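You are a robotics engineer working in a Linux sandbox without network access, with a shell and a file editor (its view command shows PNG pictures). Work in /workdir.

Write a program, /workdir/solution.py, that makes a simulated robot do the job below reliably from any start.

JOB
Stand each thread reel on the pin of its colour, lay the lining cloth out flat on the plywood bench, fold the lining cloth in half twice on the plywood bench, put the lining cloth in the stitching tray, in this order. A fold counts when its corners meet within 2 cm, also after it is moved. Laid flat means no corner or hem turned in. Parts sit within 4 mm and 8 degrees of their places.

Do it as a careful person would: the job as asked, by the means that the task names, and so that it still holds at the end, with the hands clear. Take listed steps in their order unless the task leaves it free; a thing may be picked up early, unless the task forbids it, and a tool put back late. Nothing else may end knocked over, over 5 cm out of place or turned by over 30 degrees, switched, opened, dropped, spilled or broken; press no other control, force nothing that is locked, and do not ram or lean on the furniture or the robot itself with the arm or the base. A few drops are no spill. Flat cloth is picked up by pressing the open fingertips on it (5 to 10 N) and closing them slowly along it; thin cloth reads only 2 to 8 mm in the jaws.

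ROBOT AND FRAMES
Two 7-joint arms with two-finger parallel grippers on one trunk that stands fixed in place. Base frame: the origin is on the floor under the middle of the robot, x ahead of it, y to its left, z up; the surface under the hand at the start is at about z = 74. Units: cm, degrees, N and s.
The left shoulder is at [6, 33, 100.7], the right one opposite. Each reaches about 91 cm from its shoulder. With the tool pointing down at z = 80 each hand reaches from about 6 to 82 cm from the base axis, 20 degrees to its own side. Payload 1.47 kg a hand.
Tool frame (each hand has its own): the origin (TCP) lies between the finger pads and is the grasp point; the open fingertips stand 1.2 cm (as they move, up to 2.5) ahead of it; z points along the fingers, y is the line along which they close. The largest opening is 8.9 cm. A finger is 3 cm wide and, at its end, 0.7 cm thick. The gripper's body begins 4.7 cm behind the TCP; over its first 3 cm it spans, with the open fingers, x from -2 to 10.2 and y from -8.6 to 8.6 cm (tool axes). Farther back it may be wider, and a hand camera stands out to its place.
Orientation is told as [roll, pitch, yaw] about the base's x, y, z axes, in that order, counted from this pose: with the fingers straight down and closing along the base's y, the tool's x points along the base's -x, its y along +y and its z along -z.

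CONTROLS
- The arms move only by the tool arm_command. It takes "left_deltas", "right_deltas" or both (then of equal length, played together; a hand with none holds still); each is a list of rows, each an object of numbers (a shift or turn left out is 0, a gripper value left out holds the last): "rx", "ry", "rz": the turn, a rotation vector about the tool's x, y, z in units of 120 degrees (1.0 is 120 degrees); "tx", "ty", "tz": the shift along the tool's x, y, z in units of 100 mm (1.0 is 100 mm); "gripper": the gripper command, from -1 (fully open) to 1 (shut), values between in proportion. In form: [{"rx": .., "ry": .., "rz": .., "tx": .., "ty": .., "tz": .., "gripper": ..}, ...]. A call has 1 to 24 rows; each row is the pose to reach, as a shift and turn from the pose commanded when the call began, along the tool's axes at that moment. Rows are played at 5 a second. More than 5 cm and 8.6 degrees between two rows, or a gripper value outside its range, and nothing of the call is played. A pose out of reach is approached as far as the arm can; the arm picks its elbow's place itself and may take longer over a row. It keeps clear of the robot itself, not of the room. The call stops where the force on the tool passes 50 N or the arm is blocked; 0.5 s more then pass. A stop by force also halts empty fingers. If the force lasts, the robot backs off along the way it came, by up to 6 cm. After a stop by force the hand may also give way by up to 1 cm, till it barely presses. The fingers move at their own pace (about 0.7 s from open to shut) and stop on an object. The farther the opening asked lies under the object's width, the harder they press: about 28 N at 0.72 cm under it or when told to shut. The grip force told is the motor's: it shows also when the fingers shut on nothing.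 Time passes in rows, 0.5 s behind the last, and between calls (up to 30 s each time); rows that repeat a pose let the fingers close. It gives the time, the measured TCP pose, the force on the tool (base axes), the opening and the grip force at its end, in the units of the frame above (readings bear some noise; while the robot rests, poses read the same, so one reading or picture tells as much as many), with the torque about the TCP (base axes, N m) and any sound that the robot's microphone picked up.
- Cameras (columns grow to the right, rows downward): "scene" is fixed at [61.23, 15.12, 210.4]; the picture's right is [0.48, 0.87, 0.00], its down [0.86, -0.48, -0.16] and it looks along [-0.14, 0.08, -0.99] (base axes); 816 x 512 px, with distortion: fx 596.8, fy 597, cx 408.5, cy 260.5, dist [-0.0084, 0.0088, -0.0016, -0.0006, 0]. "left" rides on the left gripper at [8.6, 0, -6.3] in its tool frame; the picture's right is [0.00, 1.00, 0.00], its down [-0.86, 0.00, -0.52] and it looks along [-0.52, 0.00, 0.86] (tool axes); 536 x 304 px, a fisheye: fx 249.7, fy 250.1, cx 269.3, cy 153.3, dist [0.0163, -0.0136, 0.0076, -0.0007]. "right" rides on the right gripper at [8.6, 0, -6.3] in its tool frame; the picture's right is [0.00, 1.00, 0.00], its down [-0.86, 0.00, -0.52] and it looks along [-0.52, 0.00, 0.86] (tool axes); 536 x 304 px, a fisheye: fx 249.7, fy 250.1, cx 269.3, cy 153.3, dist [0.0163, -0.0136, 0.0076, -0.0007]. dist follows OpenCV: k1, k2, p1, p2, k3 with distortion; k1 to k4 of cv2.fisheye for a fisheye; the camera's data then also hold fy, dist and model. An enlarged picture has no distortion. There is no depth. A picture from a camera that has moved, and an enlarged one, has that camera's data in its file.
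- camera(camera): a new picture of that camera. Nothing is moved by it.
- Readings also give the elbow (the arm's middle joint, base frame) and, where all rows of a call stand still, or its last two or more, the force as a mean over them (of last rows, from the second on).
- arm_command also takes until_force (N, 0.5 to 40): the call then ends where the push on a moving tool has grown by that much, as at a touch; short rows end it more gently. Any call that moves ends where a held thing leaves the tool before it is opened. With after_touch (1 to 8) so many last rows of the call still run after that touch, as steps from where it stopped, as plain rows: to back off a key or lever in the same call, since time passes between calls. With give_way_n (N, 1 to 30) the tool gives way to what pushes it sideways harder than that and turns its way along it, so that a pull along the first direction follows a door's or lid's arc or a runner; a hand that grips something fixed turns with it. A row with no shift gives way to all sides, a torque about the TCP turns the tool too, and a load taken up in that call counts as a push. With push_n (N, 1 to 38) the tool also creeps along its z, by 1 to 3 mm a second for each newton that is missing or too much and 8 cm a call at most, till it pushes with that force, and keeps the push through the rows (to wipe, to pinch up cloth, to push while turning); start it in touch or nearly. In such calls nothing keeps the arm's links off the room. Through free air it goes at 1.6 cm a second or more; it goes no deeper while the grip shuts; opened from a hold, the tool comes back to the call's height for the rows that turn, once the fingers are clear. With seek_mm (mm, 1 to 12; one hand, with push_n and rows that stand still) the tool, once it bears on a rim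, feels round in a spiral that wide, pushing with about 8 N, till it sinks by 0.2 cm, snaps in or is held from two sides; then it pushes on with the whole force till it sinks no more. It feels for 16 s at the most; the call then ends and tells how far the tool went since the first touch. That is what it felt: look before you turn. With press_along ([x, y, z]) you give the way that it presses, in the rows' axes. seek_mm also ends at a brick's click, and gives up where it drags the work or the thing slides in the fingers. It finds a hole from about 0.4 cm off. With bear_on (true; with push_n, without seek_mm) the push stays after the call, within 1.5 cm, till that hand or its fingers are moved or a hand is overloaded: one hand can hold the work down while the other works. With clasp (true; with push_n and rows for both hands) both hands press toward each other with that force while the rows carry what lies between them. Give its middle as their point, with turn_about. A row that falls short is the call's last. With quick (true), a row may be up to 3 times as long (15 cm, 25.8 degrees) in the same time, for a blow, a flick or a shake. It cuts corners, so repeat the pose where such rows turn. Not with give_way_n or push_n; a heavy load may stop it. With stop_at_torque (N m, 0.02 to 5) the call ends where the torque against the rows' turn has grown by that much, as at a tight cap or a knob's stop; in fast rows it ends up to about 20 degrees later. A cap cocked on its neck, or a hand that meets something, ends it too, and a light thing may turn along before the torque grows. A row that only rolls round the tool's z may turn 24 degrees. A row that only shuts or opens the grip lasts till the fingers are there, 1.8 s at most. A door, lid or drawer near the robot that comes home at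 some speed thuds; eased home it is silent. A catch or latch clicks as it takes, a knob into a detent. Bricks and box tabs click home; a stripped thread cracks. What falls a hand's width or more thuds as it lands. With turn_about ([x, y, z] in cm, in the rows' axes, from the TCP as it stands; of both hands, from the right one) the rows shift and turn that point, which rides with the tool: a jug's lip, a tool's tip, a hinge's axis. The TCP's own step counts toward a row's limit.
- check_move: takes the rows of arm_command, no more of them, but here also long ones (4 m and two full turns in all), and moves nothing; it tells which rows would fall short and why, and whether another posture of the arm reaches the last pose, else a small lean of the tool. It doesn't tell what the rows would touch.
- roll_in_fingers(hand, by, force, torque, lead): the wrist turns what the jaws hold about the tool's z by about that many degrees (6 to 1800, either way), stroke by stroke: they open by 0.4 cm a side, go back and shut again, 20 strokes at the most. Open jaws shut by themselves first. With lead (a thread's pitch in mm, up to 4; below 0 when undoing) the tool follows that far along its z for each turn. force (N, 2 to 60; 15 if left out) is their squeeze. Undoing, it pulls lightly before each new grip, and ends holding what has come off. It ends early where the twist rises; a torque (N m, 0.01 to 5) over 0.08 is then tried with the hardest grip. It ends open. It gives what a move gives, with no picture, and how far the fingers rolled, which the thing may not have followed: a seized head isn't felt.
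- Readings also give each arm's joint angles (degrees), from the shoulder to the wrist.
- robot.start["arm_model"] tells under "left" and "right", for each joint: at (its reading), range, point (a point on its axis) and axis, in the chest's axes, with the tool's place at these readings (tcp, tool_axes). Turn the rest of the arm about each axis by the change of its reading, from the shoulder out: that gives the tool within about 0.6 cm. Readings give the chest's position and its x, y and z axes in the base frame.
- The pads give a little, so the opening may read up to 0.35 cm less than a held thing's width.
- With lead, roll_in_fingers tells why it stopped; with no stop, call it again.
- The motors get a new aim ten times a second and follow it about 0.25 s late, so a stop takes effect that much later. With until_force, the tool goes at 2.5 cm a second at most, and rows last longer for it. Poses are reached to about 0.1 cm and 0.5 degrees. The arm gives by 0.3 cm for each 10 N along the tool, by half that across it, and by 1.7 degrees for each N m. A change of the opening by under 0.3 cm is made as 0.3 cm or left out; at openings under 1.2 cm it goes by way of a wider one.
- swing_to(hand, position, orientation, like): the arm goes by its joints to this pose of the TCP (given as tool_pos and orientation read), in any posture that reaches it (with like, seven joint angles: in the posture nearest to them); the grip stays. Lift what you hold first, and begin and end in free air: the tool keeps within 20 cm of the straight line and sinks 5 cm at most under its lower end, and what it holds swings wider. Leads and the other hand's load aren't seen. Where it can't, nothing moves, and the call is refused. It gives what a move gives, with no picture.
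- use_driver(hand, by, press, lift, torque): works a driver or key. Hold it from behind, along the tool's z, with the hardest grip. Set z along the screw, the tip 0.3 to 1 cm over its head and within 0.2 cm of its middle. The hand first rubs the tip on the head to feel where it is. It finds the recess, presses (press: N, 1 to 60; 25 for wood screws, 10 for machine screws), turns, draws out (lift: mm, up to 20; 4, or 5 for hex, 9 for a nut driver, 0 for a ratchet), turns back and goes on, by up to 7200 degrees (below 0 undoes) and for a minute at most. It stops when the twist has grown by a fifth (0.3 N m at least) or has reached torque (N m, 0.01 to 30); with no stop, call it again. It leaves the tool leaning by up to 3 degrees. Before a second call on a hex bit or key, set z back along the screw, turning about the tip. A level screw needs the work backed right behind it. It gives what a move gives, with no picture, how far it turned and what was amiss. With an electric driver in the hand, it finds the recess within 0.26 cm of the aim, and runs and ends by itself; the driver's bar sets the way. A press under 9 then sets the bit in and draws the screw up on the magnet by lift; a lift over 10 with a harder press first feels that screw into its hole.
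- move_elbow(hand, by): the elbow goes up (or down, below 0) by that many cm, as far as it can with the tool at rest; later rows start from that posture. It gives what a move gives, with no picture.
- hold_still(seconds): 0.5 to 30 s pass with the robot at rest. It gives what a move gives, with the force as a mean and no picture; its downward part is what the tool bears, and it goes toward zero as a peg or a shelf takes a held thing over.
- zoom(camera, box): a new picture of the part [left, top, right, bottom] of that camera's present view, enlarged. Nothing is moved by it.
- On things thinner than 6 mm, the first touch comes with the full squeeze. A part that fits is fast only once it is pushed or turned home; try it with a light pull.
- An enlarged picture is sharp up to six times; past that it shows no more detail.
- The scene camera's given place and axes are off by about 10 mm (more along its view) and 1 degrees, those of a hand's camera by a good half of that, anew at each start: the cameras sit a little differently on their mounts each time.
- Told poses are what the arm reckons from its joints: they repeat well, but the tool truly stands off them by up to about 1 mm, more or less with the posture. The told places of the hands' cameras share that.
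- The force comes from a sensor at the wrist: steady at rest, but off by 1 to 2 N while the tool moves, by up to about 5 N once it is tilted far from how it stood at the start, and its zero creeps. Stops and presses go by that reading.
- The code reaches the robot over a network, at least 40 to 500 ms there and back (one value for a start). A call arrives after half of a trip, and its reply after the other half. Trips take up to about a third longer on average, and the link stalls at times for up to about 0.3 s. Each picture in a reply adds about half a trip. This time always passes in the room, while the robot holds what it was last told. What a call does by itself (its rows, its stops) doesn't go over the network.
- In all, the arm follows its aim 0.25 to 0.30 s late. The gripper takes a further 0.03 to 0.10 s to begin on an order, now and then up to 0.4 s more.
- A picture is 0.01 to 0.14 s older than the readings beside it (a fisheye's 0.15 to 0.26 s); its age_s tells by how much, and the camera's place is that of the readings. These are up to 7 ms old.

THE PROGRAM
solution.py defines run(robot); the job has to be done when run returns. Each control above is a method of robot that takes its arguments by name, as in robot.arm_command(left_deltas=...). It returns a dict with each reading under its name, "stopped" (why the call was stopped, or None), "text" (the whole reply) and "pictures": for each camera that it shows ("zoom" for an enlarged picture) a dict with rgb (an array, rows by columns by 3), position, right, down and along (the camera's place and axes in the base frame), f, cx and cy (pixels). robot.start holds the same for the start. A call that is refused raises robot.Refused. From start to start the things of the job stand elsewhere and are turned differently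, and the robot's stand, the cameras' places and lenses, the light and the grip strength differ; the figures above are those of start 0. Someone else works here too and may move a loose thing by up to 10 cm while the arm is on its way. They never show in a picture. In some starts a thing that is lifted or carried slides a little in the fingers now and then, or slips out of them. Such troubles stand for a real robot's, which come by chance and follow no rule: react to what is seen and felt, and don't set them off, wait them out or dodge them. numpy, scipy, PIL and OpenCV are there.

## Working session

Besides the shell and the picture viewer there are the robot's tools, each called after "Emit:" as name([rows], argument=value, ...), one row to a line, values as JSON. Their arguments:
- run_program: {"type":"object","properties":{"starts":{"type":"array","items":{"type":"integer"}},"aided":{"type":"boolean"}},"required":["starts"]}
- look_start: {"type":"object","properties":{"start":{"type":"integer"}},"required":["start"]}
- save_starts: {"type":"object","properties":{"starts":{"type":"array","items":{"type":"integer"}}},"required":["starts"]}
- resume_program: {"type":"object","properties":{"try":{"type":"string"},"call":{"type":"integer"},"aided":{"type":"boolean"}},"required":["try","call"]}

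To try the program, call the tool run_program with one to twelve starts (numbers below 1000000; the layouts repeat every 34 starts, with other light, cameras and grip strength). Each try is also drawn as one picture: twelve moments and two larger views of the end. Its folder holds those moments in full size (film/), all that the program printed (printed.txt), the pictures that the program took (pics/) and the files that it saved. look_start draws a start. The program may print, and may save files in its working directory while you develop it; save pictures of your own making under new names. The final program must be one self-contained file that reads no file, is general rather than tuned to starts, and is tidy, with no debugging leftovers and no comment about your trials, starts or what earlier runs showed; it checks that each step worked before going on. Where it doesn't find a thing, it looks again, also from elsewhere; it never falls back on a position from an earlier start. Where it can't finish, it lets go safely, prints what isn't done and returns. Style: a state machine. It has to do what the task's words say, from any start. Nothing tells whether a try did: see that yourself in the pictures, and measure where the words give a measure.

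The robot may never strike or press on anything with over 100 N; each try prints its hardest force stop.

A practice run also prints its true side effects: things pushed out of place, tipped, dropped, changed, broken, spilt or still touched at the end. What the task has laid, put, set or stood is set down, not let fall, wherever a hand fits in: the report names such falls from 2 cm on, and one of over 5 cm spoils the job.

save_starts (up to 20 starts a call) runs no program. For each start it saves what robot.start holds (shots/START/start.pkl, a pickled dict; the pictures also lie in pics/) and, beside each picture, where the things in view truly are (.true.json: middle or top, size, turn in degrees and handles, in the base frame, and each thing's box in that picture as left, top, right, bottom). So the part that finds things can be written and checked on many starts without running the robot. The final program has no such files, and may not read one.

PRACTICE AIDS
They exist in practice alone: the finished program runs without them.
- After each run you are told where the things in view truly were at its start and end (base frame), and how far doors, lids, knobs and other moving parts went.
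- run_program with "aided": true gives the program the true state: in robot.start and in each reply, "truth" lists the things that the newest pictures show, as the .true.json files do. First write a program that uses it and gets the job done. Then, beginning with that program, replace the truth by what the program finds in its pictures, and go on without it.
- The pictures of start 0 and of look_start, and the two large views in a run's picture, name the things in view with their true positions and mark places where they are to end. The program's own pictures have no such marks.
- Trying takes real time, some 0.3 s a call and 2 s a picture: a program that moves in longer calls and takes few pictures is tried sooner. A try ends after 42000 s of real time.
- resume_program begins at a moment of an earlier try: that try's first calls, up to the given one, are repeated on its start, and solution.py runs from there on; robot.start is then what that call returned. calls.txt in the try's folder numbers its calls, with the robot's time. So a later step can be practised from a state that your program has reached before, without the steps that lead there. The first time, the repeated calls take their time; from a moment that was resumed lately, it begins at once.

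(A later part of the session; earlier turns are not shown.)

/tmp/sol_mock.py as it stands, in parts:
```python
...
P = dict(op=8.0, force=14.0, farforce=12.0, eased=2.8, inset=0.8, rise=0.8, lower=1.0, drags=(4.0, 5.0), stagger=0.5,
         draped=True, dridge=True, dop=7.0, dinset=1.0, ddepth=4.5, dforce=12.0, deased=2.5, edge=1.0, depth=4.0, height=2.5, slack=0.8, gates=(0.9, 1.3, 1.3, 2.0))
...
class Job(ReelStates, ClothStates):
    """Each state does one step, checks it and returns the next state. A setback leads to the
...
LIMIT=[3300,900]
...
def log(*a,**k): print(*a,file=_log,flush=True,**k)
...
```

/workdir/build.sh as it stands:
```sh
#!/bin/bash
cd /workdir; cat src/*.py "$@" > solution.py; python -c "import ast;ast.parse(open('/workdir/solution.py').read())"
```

```bash
cd /workdir; sed -n 1,520p src/h_cloth.py
```

```text
# ---------------------------------------------------------------- states: the cloth

PINCH_OPENING, CORNER_INSET = 5.5, 2.0
ARM_GIVE = 0.04  # cm for each newton
TOUCH = 15.0  # N, ends a move that meets something unforeseen
CLOTH_AREA = CLOTH_SIDES[0] * CLOTH_SIDES[1]
HANDY_PLACE = (43.0, 0.0)  # where both hands work best side by side or one behind the other
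P = dict(op=8.0, force=14.0, farforce=12.0, eased=2.8, inset=0.8, rise=0.8, lower=1.0, drags=(4.0, 5.0), stagger=0.5,
         draped=True, dridge=True, dop=7.0, dinset=1.0, ddepth=4.5, dforce=12.0, deased=2.5, edge=1.0, depth=4.0, height=2.5, slack=0.8, gates=(0.9, 1.3, 1.3, 2.0))


@dataclass(frozen=True)
class Pinch:
    """Both fingers pressed on the cloth, to meet at a spot. They move evenly, or one is the anchor
    on the spot while the other sweeps toward it. At the opening "eased" they leave the bench and
    shut on the ridge they have raised: pressed further, they would drag only the top one of several layers."""
    spot: np.ndarray
    sweep: np.ndarray
    opening: float
    force: float = 10.0
    anchored: bool = False
    eased: float = 0.5
    most_tilt: float = 42.0

    def pose(self, turn, opening, z):
        return turn.touching(at(self.spot - self.anchored * opening / 2 * self.sweep, z), opening)

    @property
    def bite(self):
        """How far the cloth reaches up between the shut fingers."""
        return (self.opening - self.eased) / 2 + 0.25


def side_middles(corners):
    return (corners + np.roll(corners, -1, 0)) / 2


def rectangle(low, high):
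    return np.array([low, (high[0], low[1]), high, (low[0], high[1])], float)


def filling(low, high):
    """Points all over a rectangle."""
    return np.stack(np.meshgrid(*np.linspace(low, high, 15).T), -1).reshape(-1, 2)


def trail(hang, first, last):
    """Runs and heights by which a hanging cloth is begun to be laid down: it is dragged when its
    hem first touches, so that this trails, and again at last."""
    touch = hang + first + last
    return [(touch + 1.5, hang + 1.5), (touch - 1.5, hang - 1.5), (touch - 1.5 - first, hang - 3.5)]


def drape(hang, edge):
    """The same for a cloth that is let down beyond the bench's edge and drawn up over it."""
    return [(edge + 2.5, hang + 2.0), (edge + 2.5, hang - 5.5), (edge - 0.45 * hang, 0.58 * hang)]


def distinct(frames, costs, count):
    """The numbers of the cheapest frames that differ from each other."""
    best = []
    for k in np.argsort(costs)[:600]:
        if len(best) < count and all(length(frames[k].centre - frames[b].centre) + abs(frames[k].yaw - frames[b].yaw) / 4 > 3.2 for b in best):
            best.append(k)
    return best


def legs(routes, first, last=None):
    """The key poses of routes, as legs for all their hands."""
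    return [{route.hand: route.keys[k] for route in routes} for k in range(len(routes[0].keys))[first:last]]


def cheapest(plans):
    return min(filter(None, plans), key=total_price, default=[])


class ClothStates:
    """The states that lay the cloth out, fold it and put it in the tray."""

    def begin_cloth(self):
        self.place.heap = []
        self.fallback = self.recover_cloth
        return self.look_at_cloth

    def look_at_cloth(self):
        """Tells from the cloth's outline how far the job has come, and so what is next."""
        self.cloth = self.place.cloth_outline()
        if self.overhangs():
            return self.draw_back
        in_tray = self.folds == 2 and self.place.in_tray(self.cloth.rim)
        seen = self.folds_seen(in_tray)
        if seen is None or seen > self.folds:
            return self.lift_cloth
        self.folds, self.cloth_steps, self.lifted_area = seen, seen + 1 + (in_tray and seen == 2), 0.0
        return (self.fold_once, self.fold_again, self.drag_to_tray, None)[self.cloth_steps - 1]

    def overhangs(self):
        """Whether the cloth lies spread, with a hem at the bench's front edge."""
        at_edge = (self.cloth.rim[:, 0] < self.place.corner[0] + 1.5).sum() * self.cloth.STEP
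        self.tries["draws"] = self.tries["draws"] + 1 if at_edge > 8.0 and self.cloth.area > 0.7 * CLOTH_AREA else 0
        return 0 < self.tries["draws"] < 3

    def folds_seen(self, in_tray):
        """How often the cloth is neatly folded, 0 if it lies flat; None if it is neither."""
        sides = self.cloth.sides
        for halved in itertools.product((0, 1), (0, 1)):
            folds = sum(halved)
            wanted = np.tile(np.divide(CLOTH_SIDES, np.exp2(halved)), 2)
            off = min(np.abs(np.roll(sides, k) - wanted).max() for k in (0, 1))
            if max(off, self.cloth.unevenness) < P["gates"][folds + (in_tray and folds == 2)]:
                return folds
        return None

    # Taking hold of it and letting go.

    def cloth_routes(self, options, **how):
        if not all(options.values()):
            return []
        if len(options) == 1:
            how["other"] = self.place.parking(OTHER[next(iter(options))]).postures
        return self.body.routes_together(options, PINCH_OPENING, self.place.blocks(), **how)

    def pinch_options(self, hand, pinches, outboard, onward):
        """The ways to take one of some pinches and go on, best with the camera outboard; onward
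        yields costs and further poses for a pinch and a turn of the tool."""
        grips = []
        tilts = [tilt for tilt in (0, 7, -7, 16, -16, 28, -28, 42, -42) if abs(tilt) <= pinches[0].most_tilt]
        for (rank, pinch), side, tilt in itertools.product(enumerate(pinches), (90, -90), tilts):
            heading = bearing(pinch.sweep) + side
            turn = self.body.arm[hand].unwound(Pose.tilted(at(pinch.spot, BENCH_Z), heading, tilt))
            grip = pinch.pose(turn, pinch.opening, BENCH_Z)
            grips.append((abs(tilt) + 40 * rank + 10 * (way(heading) @ outboard < 0), [grip.at_height(TRAVEL_Z), grip], (pinch, turn)))
        clear = [route.keys for route in self.body.routes(hand, grips, PINCH_OPENING, self.place.blocks()) if route.room > 0]
        grips = sorted((grip for grip in grips if any(grip[1] is keys for keys in clear)), key=lambda grip: grip[0])
        return [(cost + more, keys + poses, note) for cost, keys, note in grips[:9] for more, poses in onward(*note)]

    def press(self, grips, openings):
        """Puts the fingers down on the cloth. grips: for each hand a pinch and the turn of the
        tool. Returns the poses last aimed at, and the height to which each hand has to go for its force."""
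        body = self.body

        def poses(heights):
            return {hand: pinch.pose(turn, openings[hand], heights[hand]) for hand, (pinch, turn) in grips.items()}

        if any(body.pose(hand).tips[2] > BENCH_Z + 3.0 for hand in grips):
            body.move({**poses(dict.fromkeys(grips, BENCH_Z + 1.8)), "open": openings}, until_force=TOUCH)
        free, heights = {hand: body.force(hand)[2] for hand in grips}, dict.fromkeys(grips, BENCH_Z - 0.1)
        body.move(poses(heights), speed=4.0)
        for again in (True, False):
            aims, pushes = poses(heights), {hand: body.force(hand)[2] - free[hand] for hand in grips}
            heights = {hand: heights[hand] - ARM_GIVE * max(pinch.force - pushes[hand], -10.0) for hand, (pinch, _) in grips.items()}
            if not again or all(pushes[hand] > pinch.force / 2 for hand, (pinch, _) in grips.items()):
                return aims, heights
            body.check(body.play({hand: [(pose, None)] for hand, pose in poses(heights).items()}, aims))

    def pinch(self, grips):
        """Presses the open fingers on the cloth, shuts them along the bench and eases off."""
        aims, heights = self.press(grips, {hand: pinch.opening for hand, (pinch, _) in grips.items()})
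        count = round(1.5 + 1.6 * max(pinch.opening - pinch.eased for pinch, _ in grips.values()))
        tracks = {}
        for hand, (pinch, turn) in grips.items():
            steps = [(opening, heights[hand]) for opening in (pinch.opening, *np.linspace(pinch.opening, pinch.eased, count))]
            steps += [(max(pinch.eased - by, 0.0), BENCH_Z + (P["rise"] if pinch.eased > 1.0 else 0.2)) for by in (0.8, 2.0, 4.0, 4.0)]
            tracks[hand] = [(pinch.pose(turn, opening, z), opening) for opening, z in steps]
        self.holding = {**self.holding, **grips}
        self.body.check(self.body.play(tracks, aims))
        self.note_holds()

    def note_holds(self):
        self.holding = {hand: grip for hand, grip in self.holding.items() if self.body.opening(hand) > 0.05}

    def approach(self, routes):
        """Goes to the beginning of routes and on down toward the cloth."""
        for hand in set(HANDS) - {route.hand for route in routes}:
            self.place.park(hand)
        for route in sorted(routes, key=lambda route: -route.keys[0].pos[0]):
            self.place.go(route)
        self.body.move({**{route.hand: route.keys[1].raised(7.0) for route in routes},
                        "open": {route.hand: route.note[0].opening for route in routes}})

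    def take(self, routes):
        """Pinches the cloth at the beginning of routes. Returns whether all hands hold it."""
        self.approach(routes)
        self.pinch({route.hand: route.note for route in routes})
        return len(self.holding) == len(routes)

    def spread(self, grips):
        """Presses the shut fingers down and opens them along the bench, which draws flat what they held."""
        aims, heights = self.press(grips, dict.fromkeys(grips, 0.0))
        tracks = {}
        for hand, (pinch, turn) in grips.items():
            z = heights[hand]
            steps = [(opening, z) for opening in (0.0, *np.linspace(1.3, pinch.opening, 9))]
            steps += [(pinch.opening, height) for height in (z, z + 1.0, *np.linspace(z + 4.0, TRAVEL_Z - 2.0, 4))]
            tracks[hand] = [(pinch.pose(turn, opening, height), opening) for opening, height in steps]
        self.holding = {}
        self.body.check(self.body.play(tracks, aims))

    def release(self, down, opened, opening):
        """Opens the fingers slowly on their way from one pose to another, and takes them up."""
        self.holding = {}
        self.body.check(self.body.play({hand: [(down[hand].blend(pose, t), opening * t) for t in (*np.linspace(0.3, 1.0, 5), 1.0, 1.0)]
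                                        for hand, pose in opened.items()}))
        self.body.move({**{hand: pose.raised(5.0) for hand, pose in opened.items()}, "speed": 6.0},
                       {hand: pose.at_height(TRAVEL_Z) for hand, pose in opened.items()})

    def trailing(self, hand, goal, back, turn, runs, lean, opening):
        """The poses to lower a hanging cloth by runs and heights to a goal, so that it trails out behind, and to leave it."""
        *high, low, down = [at(goal + run * back, BENCH_Z + height) for run, height in runs]
        poses = [self.body.arm[hand].reaching(point, turn.heading, turn.lean) for point in high]
        turn = turn.leaning(lean * back)
        opened = turn.touching(down - at((opening / 2 - 0.75) * back, 0.0), opening)
        return poses + [turn.touching(low), turn.touching(down), opened, opened.at_height(TRAVEL_Z)]

    def trail_down(self, routes, speed):
        """Follows routes that end by trailing, till the fingers are down."""
        *hung, touch, drag, low, down, _, _ = legs(routes, 2)
        self.body.move(*hung, {"wait": 1.0}, speed=1.4 * speed)
        self.body.move(touch, drag, low, speed=speed)
        self.body.move(down, until_force=TOUCH)

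    # Laying it out.

    def places_to_lay(self, width, aheads=(3.0, 5.5, 8.0, 11.0, 14.0), yaws=range(-20, 21, 4)):
        """Frames for the cloth's near edge, some way ahead of the bench's, between tray and board; the best first."""
        place = self.place
        shape = filling((0.0, -width / 2), (CLOTH_SIDES[int(width < np.mean(CLOTH_SIDES))], width / 2))
        frames = [Frame(place.corner + [ahead, aside], yaw) for ahead in aheads for aside in np.arange(45.0, 95.0) for yaw in yaws]
        points = np.array([frame.place(shape) for frame in frames])
        free = place.bare(np.maximum(points, place.corner + [7.0 * (min(aheads) < 3.0), 0.0])).min(1)
        costs = (5 * np.maximum(3.0 - free, 0) - 0.3 * np.minimum(free, 7.0) + 0.3 * np.abs(points[..., 0].min(1) - 29.0)
                 + np.array([abs(frame.yaw) / 5 + abs(frame.centre[1]) / 10 for frame in frames]))
        return [frames[k] for k in distinct(frames, costs, 12)]

    def lift_routes(self, tips, hang, backward):
        """Routes on which hands sweep up tips of the cloth and hold it up between them over a place.
        Unless it may be backward, the hem that they have swept up ends facing the robot."""
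        points = {hand: tip.point for hand, tip in tips.items()}
        middle = self.cloth.rim.mean(0)
        chords = {hand: points.get(OTHER[hand], middle) - points[hand] for hand in tips}
        width = np.clip(length(chords["left"]) - 5.0, 17.0, 30.0) if len(tips) == 2 else 0.0
        options = {}
        for hand, tip in tips.items():
            toward = 1 if (tip.ways[0] - tip.ways[1]) @ chords[hand] > 0 else -1
            along = tip.ways[toward < 0]
            swing = wrap(-90 * SIDE[hand] - bearing(chords[hand])) + wrap(bearing(chords[hand]) - bearing(along))
            end = hang + [0.0, SIDE[hand] * width / 2]
            turned = width / 2 * unit(unit(-chords[hand]) + [0.0, SIDE[hand]])
            midway = (np.mean(list(points.values()), 0) + hang) / 2 + turned

            def onward(pinch, turn, arm=self.body.arm[hand], swing=swing * (width > 0), midway=midway, end=end):
                for lean in (0.0, 25.0):
                    yield lean / 5, [turn.touching(at(pinch.spot, BENCH_Z + 9.0)),
                                     arm.reaching(at(midway, 102.0), turn.heading + swing / 2, lean * way(arm.outward(midway))),
                                     arm.reaching(at(end, 122.0), turn.heading + swing, lean * way(arm.outward(end)))]

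            inward = toward * across(along)
            if width and way(bearing(inward) + swing)[0] < 0 and not backward:
                return []
            pinches = [Pinch(tip.point + (CORNER_INSET + skew / 40) * along + P["depth"] * inward, way(skew) @ [inward, along], P["depth"] + 1.5, anchored=True)
                       for skew in (0.0, 40.0)]
            options[hand] = self.pinch_options(hand, pinches, -np.add(*tip.ways), onward)
        return self.cloth_routes(options)

    def lift_choices(self):
        """Yields lists of ways to take the cloth, the best first: by two tips, or else by one. A cloth
        that is nearly flat is best taken by another hem than last time."""
        cloth, stuck = self.cloth, self.tries["stuck"] % 4
        spread = cloth.area > 0.8 * CLOTH_AREA
        wanted = [180.0] if self.laid_away else [0.0] if stuck == 2 else [90.0, -90.0, 180.0][:2 + (cloth.area < 0.9 * CLOTH_AREA and not stuck)]

        def worth(pair):
< truncated lines 275-290 >
...ward) for tips in ways)
                                    for ways in self.lift_choices() for backward in (False, True))), None)
        if not routes:
            raise Setback("no hand can take the lining cloth")
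        if not self.take(routes):
            missed = {route.hand: route.note for route in routes if route.hand not in self.holding}
            body.move({hand: body.pose(hand).raised(4.0) for hand in missed})
            self.pinch({hand: (replace(pinch, spot=pinch.spot + 2.0 * unit(self.cloth.rim.mean(0) - pinch.spot)), turn)
                        for hand, (pinch, turn) in missed.items()})
        if len(self.holding) < len(routes):
            raise Setback("the lining cloth is not in the fingers")
        body.move(*legs(routes, 2))
        for route in routes:
            body.raise_elbow(route.hand)
        if len(routes) == 2:
            spare = (np.hypot(*CLOTH_SIDES) - 6.0 - length(routes[0].keys[-1].tips - routes[1].keys[-1].tips)) / 2
            body.attempt({route.hand: route.keys[-1].shifted([0.0, SIDE[route.hand] * spare]) for route in routes}, until_force=2.5)
        return self.lay_cloth

    def lay_options(self, frame, width, away, drags):
        """For each holding hand, the ways to trail the cloth out in a frame, away from the robot or
        toward it. Without drags it is draped over the bench's edge."""
        hem = width + 2 * CORNER_INSET
        span = CLOTH_SIDES[int(hem < np.mean(CLOTH_SIDES))]
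        back, hang = frame.axes[0] * (-1 if away else 1), span - 2.3 + 4.0 * (hem < 32.0)
        options = {}
        for hand in self.holding:
            arm, here = self.body.arm[hand], self.body.pose(hand)
            goal = frame.place([span - 3.0 if away else 3.0, SIDE[hand] * width / 2])
            options[hand] = []
            runs = trail(hang, *drags) if drags else drape(hang, (self.place.corner[0] - goal[0]) / back[0])
            runs += [(4.0, P["height"] + 1.5), (0.0, P["height"])]
            for lean, aside in itertools.product((0, 14, -14, 28, -28, 42, -42, 56), (0, 20, -20)):
                turn = Pose(here.pos, here.heading + frame.yaw, tuple(lean * way(arm.outward(goal)) + aside * frame.axes[1]))
                options[hand].append((abs(lean) + abs(aside), [here, here, *self.trailing(hand, goal, back, turn, runs, 0.0, 6.0)]))
        return options

    def lay_cloth(self):
        """Lowers the hanging cloth while drawing it along, so that the side that was up stays up. One
        of two hems hangs free over the bench's front edge, where it falls open. If no way is known,
        the arms follow the plainest as well as they can."""
        body = self.body
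        self.note_holds()
        if not self.holding:
            return self.recover_cloth
        for hand in set(HANDS) - set(self.holding):
            self.place.park(hand)
        held = length(body.pose("left").tips - body.pose("right").tips) - P["slack"] if len(self.holding) == 2 else 0.0
        hem = np.clip(held + 2 * CORNER_INSET, *CLOTH_SIDES)
        backward = sum(way(bearing(pinch.sweep) + body.pose(hand).heading - turn.heading)[0] for hand, (pinch, turn) in self.holding.items()) < 0
        frames = self.places_to_lay(hem)
        widths = sorted({min(held, side + 1.0 - 2 * CORNER_INSET) for side in CLOTH_SIDES}, reverse=True)
        ways = [(frame, widths[0], backward, None if backward else (6.0, 3.0)) for ahead in ((4.0, 6.0) if backward else (-2.0, -1.0, 0.0))
                if held > 29.0 for frame in self.places_to_lay(hem, [ahead], (-4, 0, 4))[:2]]
        ways += [(frame, width, away, drags) for width in widths for away in (backward, not backward) for frame in frames[:6]
                 for drags in ((6.0, 3.0), (4.0, 0.0))]
        routes = next(filter(None, (self.cloth_routes(self.lay_options(*how), onward=True) for how in ways)), None)
        if not routes:
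            plainest = self.lay_options(frames[0], widths[-1], False, (4.0, 0.0))
            routes = [Route(hand, options[0][1], None, 0.0, 0.0) for hand, options in plainest.items()]
        self.laid_away = routes[0].keys[-3].tips[0] > routes[0].keys[-4].tips[0]
        self.trail_down(routes, 16.0)
        self.holding = {}
        body.move({"open": {route.hand: 6.0 for route in routes}, "wait": 0.6})
        body.move(*legs(routes, -2))
        return self.look_at_cloth

    def draw_back(self):
        """Presses on the far corners and slides the cloth back onto the bench: a hem that has hung free trails out flat."""
        corners, sides = self.cloth.corners, self.cloth.sides
        k = int(np.argmax(side_middles(corners)[:, 0]))
        along = unit(corners[k - 3] - corners[k])
        outward = -across(along)
        span = CLOTH_SIDES[int(sides[k] < np.mean(CLOTH_SIDES))]
        slide = (self.place.corner[0] + 4.0 - (corners[[k, k - 3]] - span * outward)[:, 0].min()) * unit(outward + way(0.0))

        def onward(pinch, turn):
            end = pinch.pose(turn, 0.0, BENCH_Z).shifted(slide)
            yield 0.0, [end, end.at_height(TRAVEL_Z)]

        options = {}
        for hand, corner, inward in zip(HANDS, corners[[k - 3, k]], (-along, along)):
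            spot = corner + 4.5 * inward - 3.0 * outward
            options[hand] = self.pinch_options(hand, [Pinch(spot, sweep, 0.0, 7.0) for sweep in (along, outward)], outward, onward)
        routes = self.cloth_routes(options)
        if not routes:
            return self.lift_cloth
        self.approach(routes)
        aims, heights = self.press({route.hand: route.note for route in routes}, dict.fromkeys(HANDS, 0.0))
        shares = np.linspace(0.0, 1.0, round(2 + length(slide) / 1.2))
        self.body.check(self.body.play({hand: [(aim.shifted(at(share * slide, heights[hand] - BENCH_Z)), 0.0) for share in (*shares, 1.0)]
                                        for hand, aim in aims.items()}, aims))
        self.body.move(*legs(routes, -1))
        return self.look_at_cloth

    # Folding it.

    def middle_line(self, heading):
        """The ends of the cloth's middle line that runs some way, and half the size that it has when folded there."""
        middles, sides = side_middles(self.cloth.corners), self.cloth.sides
        k = int(np.argmin(middles @ heading))
        return middles[[k, k - 2]], np.array([length(middles[k] - middles[k - 2]) / 2, (sides[k] + sides[k - 2]) / 8])

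    def places_for_fold(self, half, landing, yaws, cost):
        """The best frames for the folded cloth. A frame's x runs along the fold and its y toward the
        hems, behind which there has to be some room for their landing."""
        place = self.place
        frames = [Frame(place.corner + [ahead, aside], yaw) for ahead in np.arange(12.0, 42.0, 2.0)
                  for aside in np.arange(45.0, 100.0, 2.0) for yaw in yaws]
        shape = filling(-half - [0.0, 3.0], half + [0.0, landing])
        free = place.bare(np.array([frame.place(shape) for frame in frames])).min(1)
        frames = list(itertools.compress(frames, free > -2.0))
        costs = 8 * np.maximum(2.5 - free[free > -2.0], 0) + [cost(frame) for frame in frames]
        return [frames[k] for k in distinct(frames, costs, 12)]

    def hang_routes(self, pinches, frame, half, draped):
        """Routes for both hands to take two pinches, hang the cloth up by them and lay it down in a frame."""
        middle, back, plans = np.mean([pinch.spot for pinch in pinches], 0), frame.axes[1], []
        hang, goal = 2 * half[1] - pinches[0].bite + 0.5 - P["lower"] * self.folds * (not draped), frame.centre - (half[1] - pinches[0].bite) * back
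        for pair in (pinches, pinches[::-1]):
            lie = bearing(pair[0].spot - pair[1].spot)
            swing = wrap(frame.yaw % 180 - lie) if draped else wrap(2 * (frame.yaw - lie)) / 2
            if abs(swing) > 130.0:
                continue
            options = {}
            for hand, pinch in zip(HANDS, pair):
                end = Frame(goal, swing).place(pinch.spot - middle)
                runs = drape(hang, (self.place.corner[0] - end[0]) / back[0]) if draped else trail(hang, *P["drags"])
                runs += [(P["drags"][1] + 3.0, 3.4), (0.0, 0.5)]
                midway = Frame((middle + goal + 12.0 * back) / 2, swing / 2).place(pinch.spot - middle)

                def onward(pinch, turn, hand=hand, end=end, runs=runs, midway=midway, swing=swing):
                    up = [self.body.arm[hand].reaching(at(point, BENCH_Z + hang + 2.0), tool.heading, tool.lean)
                          for point, tool in ((pinch.spot, turn), (midway, turn.turned(swing / 2, turn.pos)))[:1 + (abs(swing) > 45.0)]]
                    for lean in (20.0, 10.0):
                        yield 20.0 - lean, up + self.trailing(hand, end, back, turn.turned(swing, turn.pos), runs, lean, 3.5)

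                options[hand] = self.pinch_options(hand, [pinch], pinch.spot - middle, onward)
            plans.append(self.cloth_routes(options))
        return cheapest(plans)

    def fold(self, plans):
        """Follows the first plan that has routes: hung up by the ends of its middle line, the cloth falls into halves."""
        routes = next(filter(None, plans), None)
        self.tries["pinches"] += 1
        if not routes or self.tries["pinches"] > 3:
            self.tries["pinches"] = 0
            return self.lift_cloth
        if not self.take(routes) or max(map(self.body.opening, HANDS)) > 0.8:
            self.spread({route.hand: route.note for route in routes})
            return self.look_at_cloth
        self.folds, self.tries["pinches"] = self.folds + 1, 0
        self.crease = unit((routes[0].keys[-3].tips - routes[0].keys[-4].tips)[:2])
        self.trail_down(routes, 10.0)
        self.release(*legs(routes, -3, -1), 3.5)
        return self.look_at_cloth

    def fold_once(self):
        """The first fold runs across the bench; if possible the hems are drawn up over its front edge."""
        ends, half = self.middle_line(way(90.0))
        line = unit(ends[1] - ends[0])
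        pinches = [Pinch(end + side * CORNER_INSET * line + P["stagger"] / 2 * across(line), across(line), 5.0) for end, side in zip(ends, (1, -1))]

        def cost(frame):
            return length((frame.centre - HANDY_PLACE) * [1.0, 0.5]) + abs(wrap(2 * frame.yaw - 180.0)) / 6

        return self.fold(self.hang_routes(pinches, frame, half, draped)
                         for draped, landing, yaws in ((True, 1.0, range(74, 107, 8)), (False, 9.0, range(-90, 91, 180)))
                         for frame in self.places_for_fold(half, landing, yaws, cost))

    def fold_again(self):
        """The second fold is laid to face the tray. On the strip's open side the fingers press hard, to raise both layers."""
        ends, half = self.middle_line(self.crease)
        line = unit(ends[1] - ends[0])
        pinches = [Pinch(end + inset * line, across(line), P["op"], force, eased=P["eased"], most_tilt=tilt)
                   for end, inset, force, tilt in zip(ends, (P["inset"], -CORNER_INSET), (P["force"], P["farforce"]), (7, 42))]

        def cost(frame):
            turn, *_ = self.entries(frame.place([0.0, -half[1]]), -frame.axes[1])[0]
            return turn / 3 + abs(wrap(4 * (frame.yaw - bearing(line)))) / 12 + length(frame.centre - HANDY_PLACE) / 2

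        ways = [(True, 1.0, range(66, 99, 8)), (False, 9.0, bearing(line) + np.add.outer((0, 180), range(-30, 31, 10)).ravel())]
        frames = [(frame, draped) for draped, landing, yaws in ways[::1 if P["draped"] else -1] for frame in self.places_for_fold(half, landing, yaws, cost)]
        return self.fold(self.hang_routes(pinches, frame, half, draped) for foresight in (True, False) for frame, draped in frames
                         if not foresight or self.drag_routes(frame.place(rectangle(-half, half)), 0))

    # Putting it away.

    def entries(self, spot, forward):
        """For the tray's sides: how much a drag from a spot has to turn to come in there, the way out
        over that side, the point outside it to come by, and the side's number; the least turn first."""
        tray, found = self.place.tray, []
        for quarter in range(4):
            back = way(tray.yaw + 90 * quarter)
            gate = tray.place(TRAY_BAY) + (BAY_TO_OUTSIDE[quarter] + 5.5) * back
            chord = bearing(gate - spot)
            turn = abs(wrap(chord - bearing(forward))) + abs(wrap(bearing(-back) - chord))
            found.append((turn + 20.0 * (quarter == 1), back, gate, quarter))
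        return sorted(found, key=lambda entry: entry[0])

    def drag_routes(self, corners, k):
        """Routes for a hand to take the folded cloth at the middle of a side and drag it over the tray's rim."""
        inward, bay, DRAG_DEPTH = across(unit(corners[k - 3] - corners[k])), self.place.tray.place(TRAY_BAY), P["ddepth"]
        pinch = Pinch(side_middles(corners)[k] + DRAG_DEPTH * inward, inward, DRAG_DEPTH + 1.5, P["dforce"], True, P["deased"], 16.0)
        if P["dridge"]:
            DRAG_DEPTH = P["dinset"]
            pinch = Pinch(side_middles(corners)[k] + DRAG_DEPTH * inward, across(inward), P["dop"], P["dforce"], eased=P["deased"], most_tilt=16.0)
        span = length(side_middles(corners)[k - 2] - side_middles(corners)[k])
        for turning_needed, back, gate, quarter in self.entries(pinch.spot, -inward):
            half, over = TRAY_BAY_HALF[quarter % 2], (SEATED_TOP_Z if quarter == 1 else TRAY_RIM_Z) + 6.5
            goal = bay - (half - DRAG_DEPTH - min(3.0, 2 * half - span - 2.5)) * back
            third = length(gate - pinch.spot) / 3
            curve = BPoly(np.array([pinch.spot, pinch.spot - third * inward, gate + third * back, gate])[:, None], [0.0, 1.0])
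            path = [(curve(t), BENCH_Z + z, unit(curve(t, 1))) for t, z in zip(np.linspace(0.2, 1.0, 5), (4.0, 4.0, 4.0, 7.0, 10.0))]
            path += [(gate - 7.0 * back, over, -back), (bay + (half - 3.5) * back, over, -back), (goal + 3.0 * back, TRAY_FLOOR_Z + 5.0, -back),
                     (goal - 0.5 * back, TRAY_FLOOR_Z + 4.5, -back), (goal, TRAY_FLOOR_Z + 0.7, -back)]

            def onward(_, turn, path=path, goal=goal, back=back):
                poses = [turn.leaning(-15.0 * inward * pinch.anchored).touching(at(pinch.spot - 0.5 * inward, BENCH_Z + 2.5))]
                for point, z, forward in path:
                    leaning = turn.turned(wrap(bearing(forward) - bearing(-inward)), turn.pos).leaning((30.0 if pinch.anchored else 15.0) * forward)
                    poses.append(leaning.touching(at(point, z)))
                opened = poses[-1].touching(at(goal - 2.2 * back * pinch.anchored, TRAY_FLOOR_Z + 0.7), 5.0)
                yield 0.0, poses + [opened, opened.at_height(TRAVEL_Z)]

            routes = turning_needed < 130 and cheapest(
                self.cloth_routes({hand: self.pinch_options(hand, [pinch], way(0.0), onward)}) for hand in HANDS)
            if routes:
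                return routes
        return []
```

```bash
cd /workdir; sed -n 270,295p src/h_cloth.py; echo ......; sed -n 520,560p src/h_cloth.py; cat src/z_main.py; cat src/a_head.py
```

```text
        cloth, stuck = self.cloth, self.tries["stuck"] % 4
        spread = cloth.area > 0.8 * CLOTH_AREA
        wanted = [180.0] if self.laid_away else [0.0] if stuck == 2 else [90.0, -90.0, 180.0][:2 + (cloth.area < 0.9 * CLOTH_AREA and not stuck)]

        def worth(pair):
            side = unit(pair[0].point + pair[1].point - 2 * cloth.rim.mean(0))
            return cloth.worth(*pair) * (1.6 + stuck if spread and any(side @ way(angle) > 0.7 for angle in wanted) else 1.0)

        pairs = sorted(((a, b) for a, b in itertools.combinations(cloth.tips, 2) if length(a.point - b.point) > 17), key=worth, reverse=True)
        for pair in pairs[:8] if spread else pairs[stuck // 2:8 * (stuck < 3)]:
            yield [dict(zip(HANDS, pair)), dict(zip(HANDS, pair[::-1]))]
        for tip in sorted(cloth.tips, key=lambda tip: -tip.quality):
            yield [{hand: tip} for hand in HANDS]

    def lift_cloth(self):
        """Takes the cloth by what look like the ends of an edge, holds it up and stretches it."""
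        body = self.body
        self.tries["stuck"] = 0 if self.cloth.area > 1.04 * self.lifted_area else self.tries["stuck"] + 1
        self.folds, self.cloth_steps, self.lifted_area = 0, 0, self.cloth.area
        hang = self.places_to_lay(CLOTH_SIDES[0])[0].place([24.0, 0.0])
        routes = next(filter(None, (cheapest(self.lift_routes(tips, hang, backward) for tips in ways)
                                    for ways in self.lift_choices() for backward in (False, True))), None)
        if not routes:
            raise Setback("no hand can take the lining cloth")
        if not self.take(routes):
            missed = {route.hand: route.note for route in routes if route.hand not in self.holding}
......

    def drag_to_tray(self):
        """Drags the folded cloth by its last fold, so that it hangs no more than the rim demands."""
        corners = self.cloth.corners
        routes = self.drag_routes(corners, int(np.argmax(side_middles(corners) @ self.crease)))
        if not routes:
            return self.lift_cloth
        if not self.take(routes):
            raise Setback("the lining cloth is not in the fingers")
        up, *along, down, opened, _ = legs(routes, 2)
        self.body.move({**up, "speed": 6.0}, *along, speed=9.0)
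        self.body.move(down, until_force=TOUCH)
        self.release(down, opened, 5.0)
        return self.look_at_cloth

    def recover_cloth(self):
        """After a setback: a hanging cloth is laid down, a low one let go; then hands up and another look."""
        body = self.body
        self.note_holds()
        self.tries["hanging"] += 1
        if any(body.pose(hand).pos[2] > TRAVEL_Z for hand in self.holding) and self.tries["hanging"] % 3:
            return self.lay_cloth
        if self.holding:
            body.attempt({hand: body.pose(hand).at_height(BENCH_Z + 4.0) for hand in self.holding}, until_force=8)
        body.move({"open": dict.fromkeys(HANDS, PINCH_OPENING), "wait": 0.6})
        self.holding = {}
        for hand in HANDS:
            body.withdraw(hand, TRAVEL_Z, self.place.blocks())
        return self.look_at_cloth


# ---------------------------------------------------------------- the state machine

MOST_STATES, MOST_SETBACKS, MOST_SECONDS = 400, 40, 3000.0
CLOTH_STEPS = ("laid out flat", "folded once", "folded twice", "in the stitching tray")


class Job(ReelStates, ClothStates):
    """Each state does one step, checks it and returns the next state. A setback leads to the
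    fallback state of the present part of the job."""

    def __init__(self, robot):
        self.body = Body(robot)
        self.place = Workplace(self.body)
        self.fallback = self.survey
        self.tries = Counter()
        self.colour = self.hand = self.tilt = self.spot = self.lying = None
        self.last_seen = at(self.place.corner + [25.0, 95.0], BENCH_Z)
        self.gripping, self.barred = False, []
        self.cloth = self.crease = None
        self.holding = {}
        self.folds = self.cloth_steps = self.lifted_area = 0
        self.laid_away = False

    def run(self):
        state = self.survey
        for _ in range(MOST_STATES):
            if not state or self.tries["setbacks"] > MOST_SETBACKS or self.body.readings["time_s"] > MOST_SECONDS:
                break
            try:
                state = self.enter(state)
            except (Setback, self.body.robot.Refused):
                self.tries["setbacks"] += 1
                state = self.fallback
        if state:
            self.give_up()
        for colour in set(COLOURS) - self.place.seated:
            print(f"Not done: the {colour} reel is not on its pin.")
        for step in CLOTH_STEPS[self.cloth_steps:]:
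            print(f"Not done: the lining cloth is not {step}.")

    def enter(self, state):
        return state()

    def give_up(self):
        """Sets down what a hand holds and takes both hands up."""
        body = self.body
        holders = [self.hand] if self.gripping else list(self.holding)
        with suppress(Setback, body.robot.Refused):
            if holders:
                body.attempt({hand: body.pose(hand).at_height(BENCH_Z + 3.5) for hand in holders}, until_force=3)
            body.attempt({"open": dict.fromkeys(HANDS, PINCH_OPENING), "wait": 0.8})
            for hand in HANDS:
                body.withdraw(hand, TRAVEL_Z, self.place.furniture())


def run(robot):
    Job(robot).run()
import itertools
import math
from collections import Counter
from contextlib import suppress
from dataclasses import dataclass, replace
from functools import cached_property

import cv2
import numpy as np
from scipy import ndimage
from scipy.interpolate import BPoly
from scipy.optimize import least_squares
from scipy.spatial.transform import Rotation

HANDS = ("left", "right")
SIDE = {"left": 1.0, "right": -1.0}
OTHER = {"left": "right", "right": "left"}
UP = np.array([0.0, 0.0, 1.0])
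MAX_OPENING = 8.9

# Sizes of the things of the job, in cm.
BENCH_Z, BENCH_DEPTH, BENCH_WIDTH = 74.0, 79.0, 116.5
BOARD_HALF, BOARD_THICKNESS = (15.0, 4.0), 0.9
REEL_RADIUS, REEL_HEIGHT, BORE_RADIUS = 1.5, 5.6, 0.46
TRAY_HALF, TRAY_RIM_Z, TRAY_FLOOR_Z = (14.0, 19.0), 77.5, 74.5
TRAY_BAY, TRAY_BAY_HALF = (0.0, -3.5), (13.0, 14.5)
BAY_TO_OUTSIDE = (14.0, 22.5, 14.0, 15.5)  # the second is over the pins
PIN_ROW, PIN_SPACING, PIN_TOP_Z = 14.7, 5.4, 79.5
DISC_RADIUS, DISC_Z = 2.2, 76.0
SEATED_TOP_Z = DISC_Z + REEL_HEIGHT
CLOTH_SIDES, CLOTH_THICKNESS = (37.1, 43.0), 0.2
COLOURS = ("pink", "black", "white", "blue", "yellow")


def unit(v):
    v = np.asarray(v, float)
    return v / np.maximum(np.linalg.norm(v, axis=-1, keepdims=True), 1e-9)


def length(v):
    return np.linalg.norm(np.asarray(v, float), axis=-1)


def wrap(angle):
    return (angle + 180.0) % 360.0 - 180.0


def bearing(v):
    return math.degrees(math.atan2(v[1], v[0]))


def way(angle):
    return np.array([math.cos(math.radians(angle)), math.sin(math.radians(angle))])


def across(v):
    return np.array([-v[1], v[0]])


def at(xy, z):
    """Points of the plan, put at a height."""
    xy = np.asarray(xy, float)[..., :2]
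    return np.concatenate([xy, np.broadcast_to(np.asarray(z, float)[..., None], xy.shape[:-1] + (1,))], -1)


def turning(vector):
    """The matrix of a rotation vector in degrees."""
    return cv2.Rodrigues(np.radians(np.asarray(vector, float)))[0]


def spokes(count):
    angles = np.arange(count) * 2 * np.pi / count
    return np.column_stack([np.cos(angles), np.sin(angles)])
```

```bash
cd /workdir; cat dev/dry7.py; cat dev/seq.py; cat dev/folds.py; cat dev/lays2.py; cat dev/f2log.py
```

```text
"""the whole cloth stage on the kinematic mock"""
from why import *
def rect(c,yaw,w,d): return G['Frame'](np.array(c),yaw).place([(0,-w/2),(d,-w/2),(d,w/2),(0,w/2)])
if __name__=='__main__':
  for n in map(int,sys.argv[1:]):
    m,j,p,C=dry_job(n,.3); C=C[:,:2]; out=[n]; t0=time.process_time(); stretchy(j); T=[0]
    if os.environ.get('WIDE'): C=rect(j.places_to_lay(43)[0].centre,j.places_to_lay(43)[0].yaw,43,37.1)
    if os.environ.get('WHY'): explain(j)
    def lap(): t=time.process_time(); d=t-max(T[0],t0); T[0]=t; return f'({d:.0f}s)'
    seen=[]; td=j.trail_down; j.trail_down=lambda r,s:(seen.append(r),td(r,s))
    tk=j.take; taken=[]; j.take=lambda r:(taken.append(r),tk(r))[1]
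    hr=j.hang_routes; H=[]; j.hang_routes=lambda *a:(H.append(a),hr(*a))[1]
    def tr(): r=seen[-1]; return f'x{r[0].keys[-3].tips[0]:.0f} dir{bearing(r[0].keys[-3].tips-r[0].keys[-7].tips):.0f}'+(' BLIND' if r[0].postures is None else '')
    try:
        f=j.places_to_lay(37.1)[0]; g=j.places_to_lay(43)[0]; out.append(f'{p.corner[0]:.0f} y{f.centre[1]:.0f} free {p.bare(f.place(G["filling"]((0,-18.5),(43,18.5)))).min():.0f},{p.bare(g.place(G["filling"]((0,-21.5),(37,21.5)))).min():.0f}')
        if os.environ.get('LIFT','1')=='1':
            for name,ks in (('far',(0,1)),('near',(2,3)),('left',(1,2)),('right',(0,3))):
                j.lifted_area=0; j.cloth=outline(blunt(C,ks)); park(p); j.lift_cloth(); R=taken[-1]
                mid=np.mean([r.note[0].spot for r in R],0); j.lay_cloth(); out.append(f'{name}{len(R)}@{bearing(mid-C.mean(0)):.0f} '+tr()+lap())
        if os.environ.get('FOLD','1')=='1':
          for fold in (j.fold_once,j.fold_again):
            j.cloth=outline(C); park(p); H.clear()
            if fold()!=j.look_at_cloth: raise G['Setback']('NOFOLD')
            _,fr,half,draped=H[-1]; C=fr.place(G['rectangle'](-half,half))
            out.append(f'f{j.folds}{"D" if draped else ""} n{len(H)} {fr.centre.round()}/{fr.yaw:.0f} free{p.bare(fr.place(G["filling"](-half,half))).min():.0f} l{[round(length(r.keys[1].lean)) for r in taken[-1]]}'+lap())
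          j.cloth=outline(C); park(p)
          if j.drag_to_tray()!=j.look_at_cloth: raise G['Setback']('NODRAG')
          r=taken[-1][0]; out.append(f'D {r.hand[0]} l{length(r.keys[1].lean):.0f} top{max(k.tips[2] for k in r.keys[2:-1]):.0f} sw{r.keys[-1].heading-r.keys[1].heading:.0f}'+lap())
    except G['Setback'] as e: out.append(repr(e))
    print(*out,sep=' | ',flush=True)
import sys,re,glob
for d in sorted(glob.glob(f'/workdir/runs/{sys.argv[1]}_start*'),key=lambda d:int(d.split('start')[-1])):
    o=[];on=0
    for l in open(d+'/log.txt'):
        if l.startswith('STATE begin_cloth') or l.startswith('MOMENT'): on=1
        if not on: continue
        if l.startswith('STATE'):
            n=l.split()[1]
            if n not in('look_at_cloth','begin_cloth'): o.append({'relay_cloth':'R','lift_cloth':'Li','lay_cloth':'La','fold_once':'F1','fold_again':'F2','drag_to_tray':'D','draw_back':'B','recover_cloth':'rec'}.get(n,n))
        elif l.startswith('  LOOK'):
            m=re.search(r'#(\d+) area (\d+) .*uneven (\S+) folds (\S+)',l); o.append(f'[#{m[1]} {m[2]} u{m[3]}'+('' if m[4]=='None' else ' f'+m[4])+']')
        elif l.startswith(('SETBACK','CRASH')): o.append('!'+l.strip()[8:40])
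    print(d.split('start')[-1],' '.join(o).replace('R Li La','L').replace('Li La','L'))
import sys,re,glob,numpy as np,itertools
def spread(C,n):
    D=np.linalg.norm(C[:,None,:]-C[None],axis=2)
    return min(max(D[0,1],D[2,3]),max(D[0,3],D[1,2])) if n=='F1' else D.max()
for run in sys.argv[1].split(','):
  for d in sorted(glob.glob(f'/workdir/runs/{run}_start*'),key=lambda d:int(d.split('start')[-1])):
    kind=None;o=[]
    for l in open(d+'/log.txt'):
        if l.startswith('STATE') and 'look' not in l and 'recover' not in l:
            kind={'fold_once':'F1','fold_again':'F2','drag_to_tray':'D'}.get(l.split()[1]); ev=[]
        if kind and l.startswith('  PINCH'):
            m=re.search(r'PINCH (\w).* in (\S+) .* lean \[(.*?)\] -> w (\S+)',l); ev.append(f'w{m[4]}' if kind=='F1' else f'{m[1]} in{m[2]} l{np.linalg.norm(np.array(m[3].split(),float)):.0f} w{m[4]}')
        if kind and l.startswith('  TRAIL'): ev.append('d'+l.split()[4]+'/'+l.split()[6])
        if kind and l.startswith('SETBACK'): ev.append('!'+l[8:28])
        if kind and l.startswith('  LOOK'):
            m=re.search(r'#(\d+) area (\d+) .*uneven (\S+) folds (\S+) stuck \d+ (.*)',l); t=eval(m[5])
            o.append(f"{kind}#{m[1]} {' '.join(ev)} {m[2]} u{m[3]} S{spread(np.array(t[1]),kind) if t else -1:.1f}"); kind=None
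    if o: print(d.split('start')[-1],' | '.join(o))
import sys,re,glob,numpy as np
rows=[]
for run in sys.argv[1].split(','):
  for d in sorted(glob.glob(f'/workdir/runs/{run}_start*'),key=lambda d:int(d.split('start')[-1])):
    prev=None;cur=None;par=''
    for l in open(d+'/log.txt'):
        if l.startswith('PARAM'): par=l
        if l.startswith('STATE lift_cloth'): cur=dict(st=d.split('/')[-1].replace('_start',':'),before=prev,ins=[],looks=[],par=par); rows.append(cur)
        elif l.startswith('STATE fold') or l.startswith('STATE drag'): cur=None
        if l.startswith('  LOOK'):
            m=re.search(r'#(\d+) area (\d+) .*uneven (\S+) folds (\S+)',l); prev=int(m[2])
            if cur: cur['looks'].append((int(m[1]),prev,float(m[3]),m[4]))
        if not cur: continue
        if l.startswith('  PINCH'):
            m=re.search(r' in (\S+) ridge (\S+) open (\S+)',l); cur['ins'].append(int(m[1])); cur['op']=m[3]; cur['ridge']=m[2]
        if l.startswith('  TRAIL'):
            m=re.search(r'dir (\S+) run \S+ \w+ \[\s*(\S+)\s+\S+\s+(\S+?)\s*\]',l); cur['dir']=int(float(m[1])); cur['x']=float(m[2]); cur['z']=float(m[3])
        if l.startswith('  SWEEPS'): cur['sw']=l.split()[1:]
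for r in rows:
    if r['before'] and r['before']>=int(sys.argv[2]) and r['looks'] and 'dir' in r:
        print(r['st'],r['before'],'in',r['ins'],r['op'],r['ridge'][0],'sw',r.get('sw',''),'dir',r['dir'],f"x{r['x']:.0f} z{r['z']:.1f}",'->',*[f'#{n} {a} u{u}'+(' FLAT' if f=='0' else '') for n,a,u,f in r['looks'][-1:]])
import sys,re
run=sys.argv[1]; name=sys.argv[2]
for a in sys.argv[3:]:
    st,_,k=a.partition(':'); k=int(k or 0)
    L=open(f'/workdir/runs/{run}_start{st}/log.txt').read().split('\n')
    I=[i for i,l in enumerate(L) if l.startswith('STATE '+name)][k]; print('==',a)
    for l in L[I+1:]:
        if l.startswith('STATE'): break
        l=re.sub(r'real \d+ cpu \d+\] ','',l); l=re.sub(r' T\[.*?\]','',l); l=re.sub(r' +',' ',l)
        if 'swing' in l or 'taken' in l: continue
        print(l[:230])
```

```bash
cd /workdir; cat > exp/x12.py <<'EOF'

LIMIT[:]=[2600,3000]
_rng=np.random.default_rng()
_c=lambda *a:a[_rng.integers(len(a))]
def draw():
    c=_c
    P.update(op=c(8.,8.6),inset=c(.5,1.),stagger=c(.3,.8),draped=c(True,True,False),dop=c(7.,8.),dridge=True)
    log('PARAM',{k:P[k] for k in('op','inset','stagger','draped','dop')})
_look=Job.look_at_cloth
def _look2(self):
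    n=_look(self)
    if n is None: log('DONE'); n=self.lift_cloth
    if n==self.fold_once: draw()
    return n
_look2.__name__='look_at_cloth'
Job.look_at_cloth=_look2
P['gates']=(.9,1.5,2.0,2.5)
MOST_SECONDS=9000
EOF
./build.sh; cp solution.py /tmp/sol_mock.py; cd dev; (SOL=/tmp/sol_mock.py FOLD=0 timeout 500 python dry7.py 1 2 2>&1 | cut -c1-400) & (SOL=/tmp/sol_mock.py FOLD=0 timeout 500 python dry7.py 3 5 2>&1 | cut -c1-400); wait
```

```text
Traceback (most recent call last):
  File "/workdir/dev/dry7.py", line 2, in <module>
    from why import *
  File "/workdir/dev/why.py", line 1, in <module>
    from dry3 import *
  File "/workdir/dev/dry3.py", line 3, in <module>
    G['LIMIT'][:]=[1e9,1e9]
    ~^^^^^^^^^
KeyError: 'LIMIT'
Traceback (most recent call last):
  File "/workdir/dev/dry7.py", line 2, in <module>
    from why import *
  File "/workdir/dev/why.py", line 1, in <module>
    from dry3 import *
  File "/workdir/dev/dry3.py", line 3, in <module>
    G['LIMIT'][:]=[1e9,1e9]
    ~^^^^^^^^^
KeyError: 'LIMIT'
```

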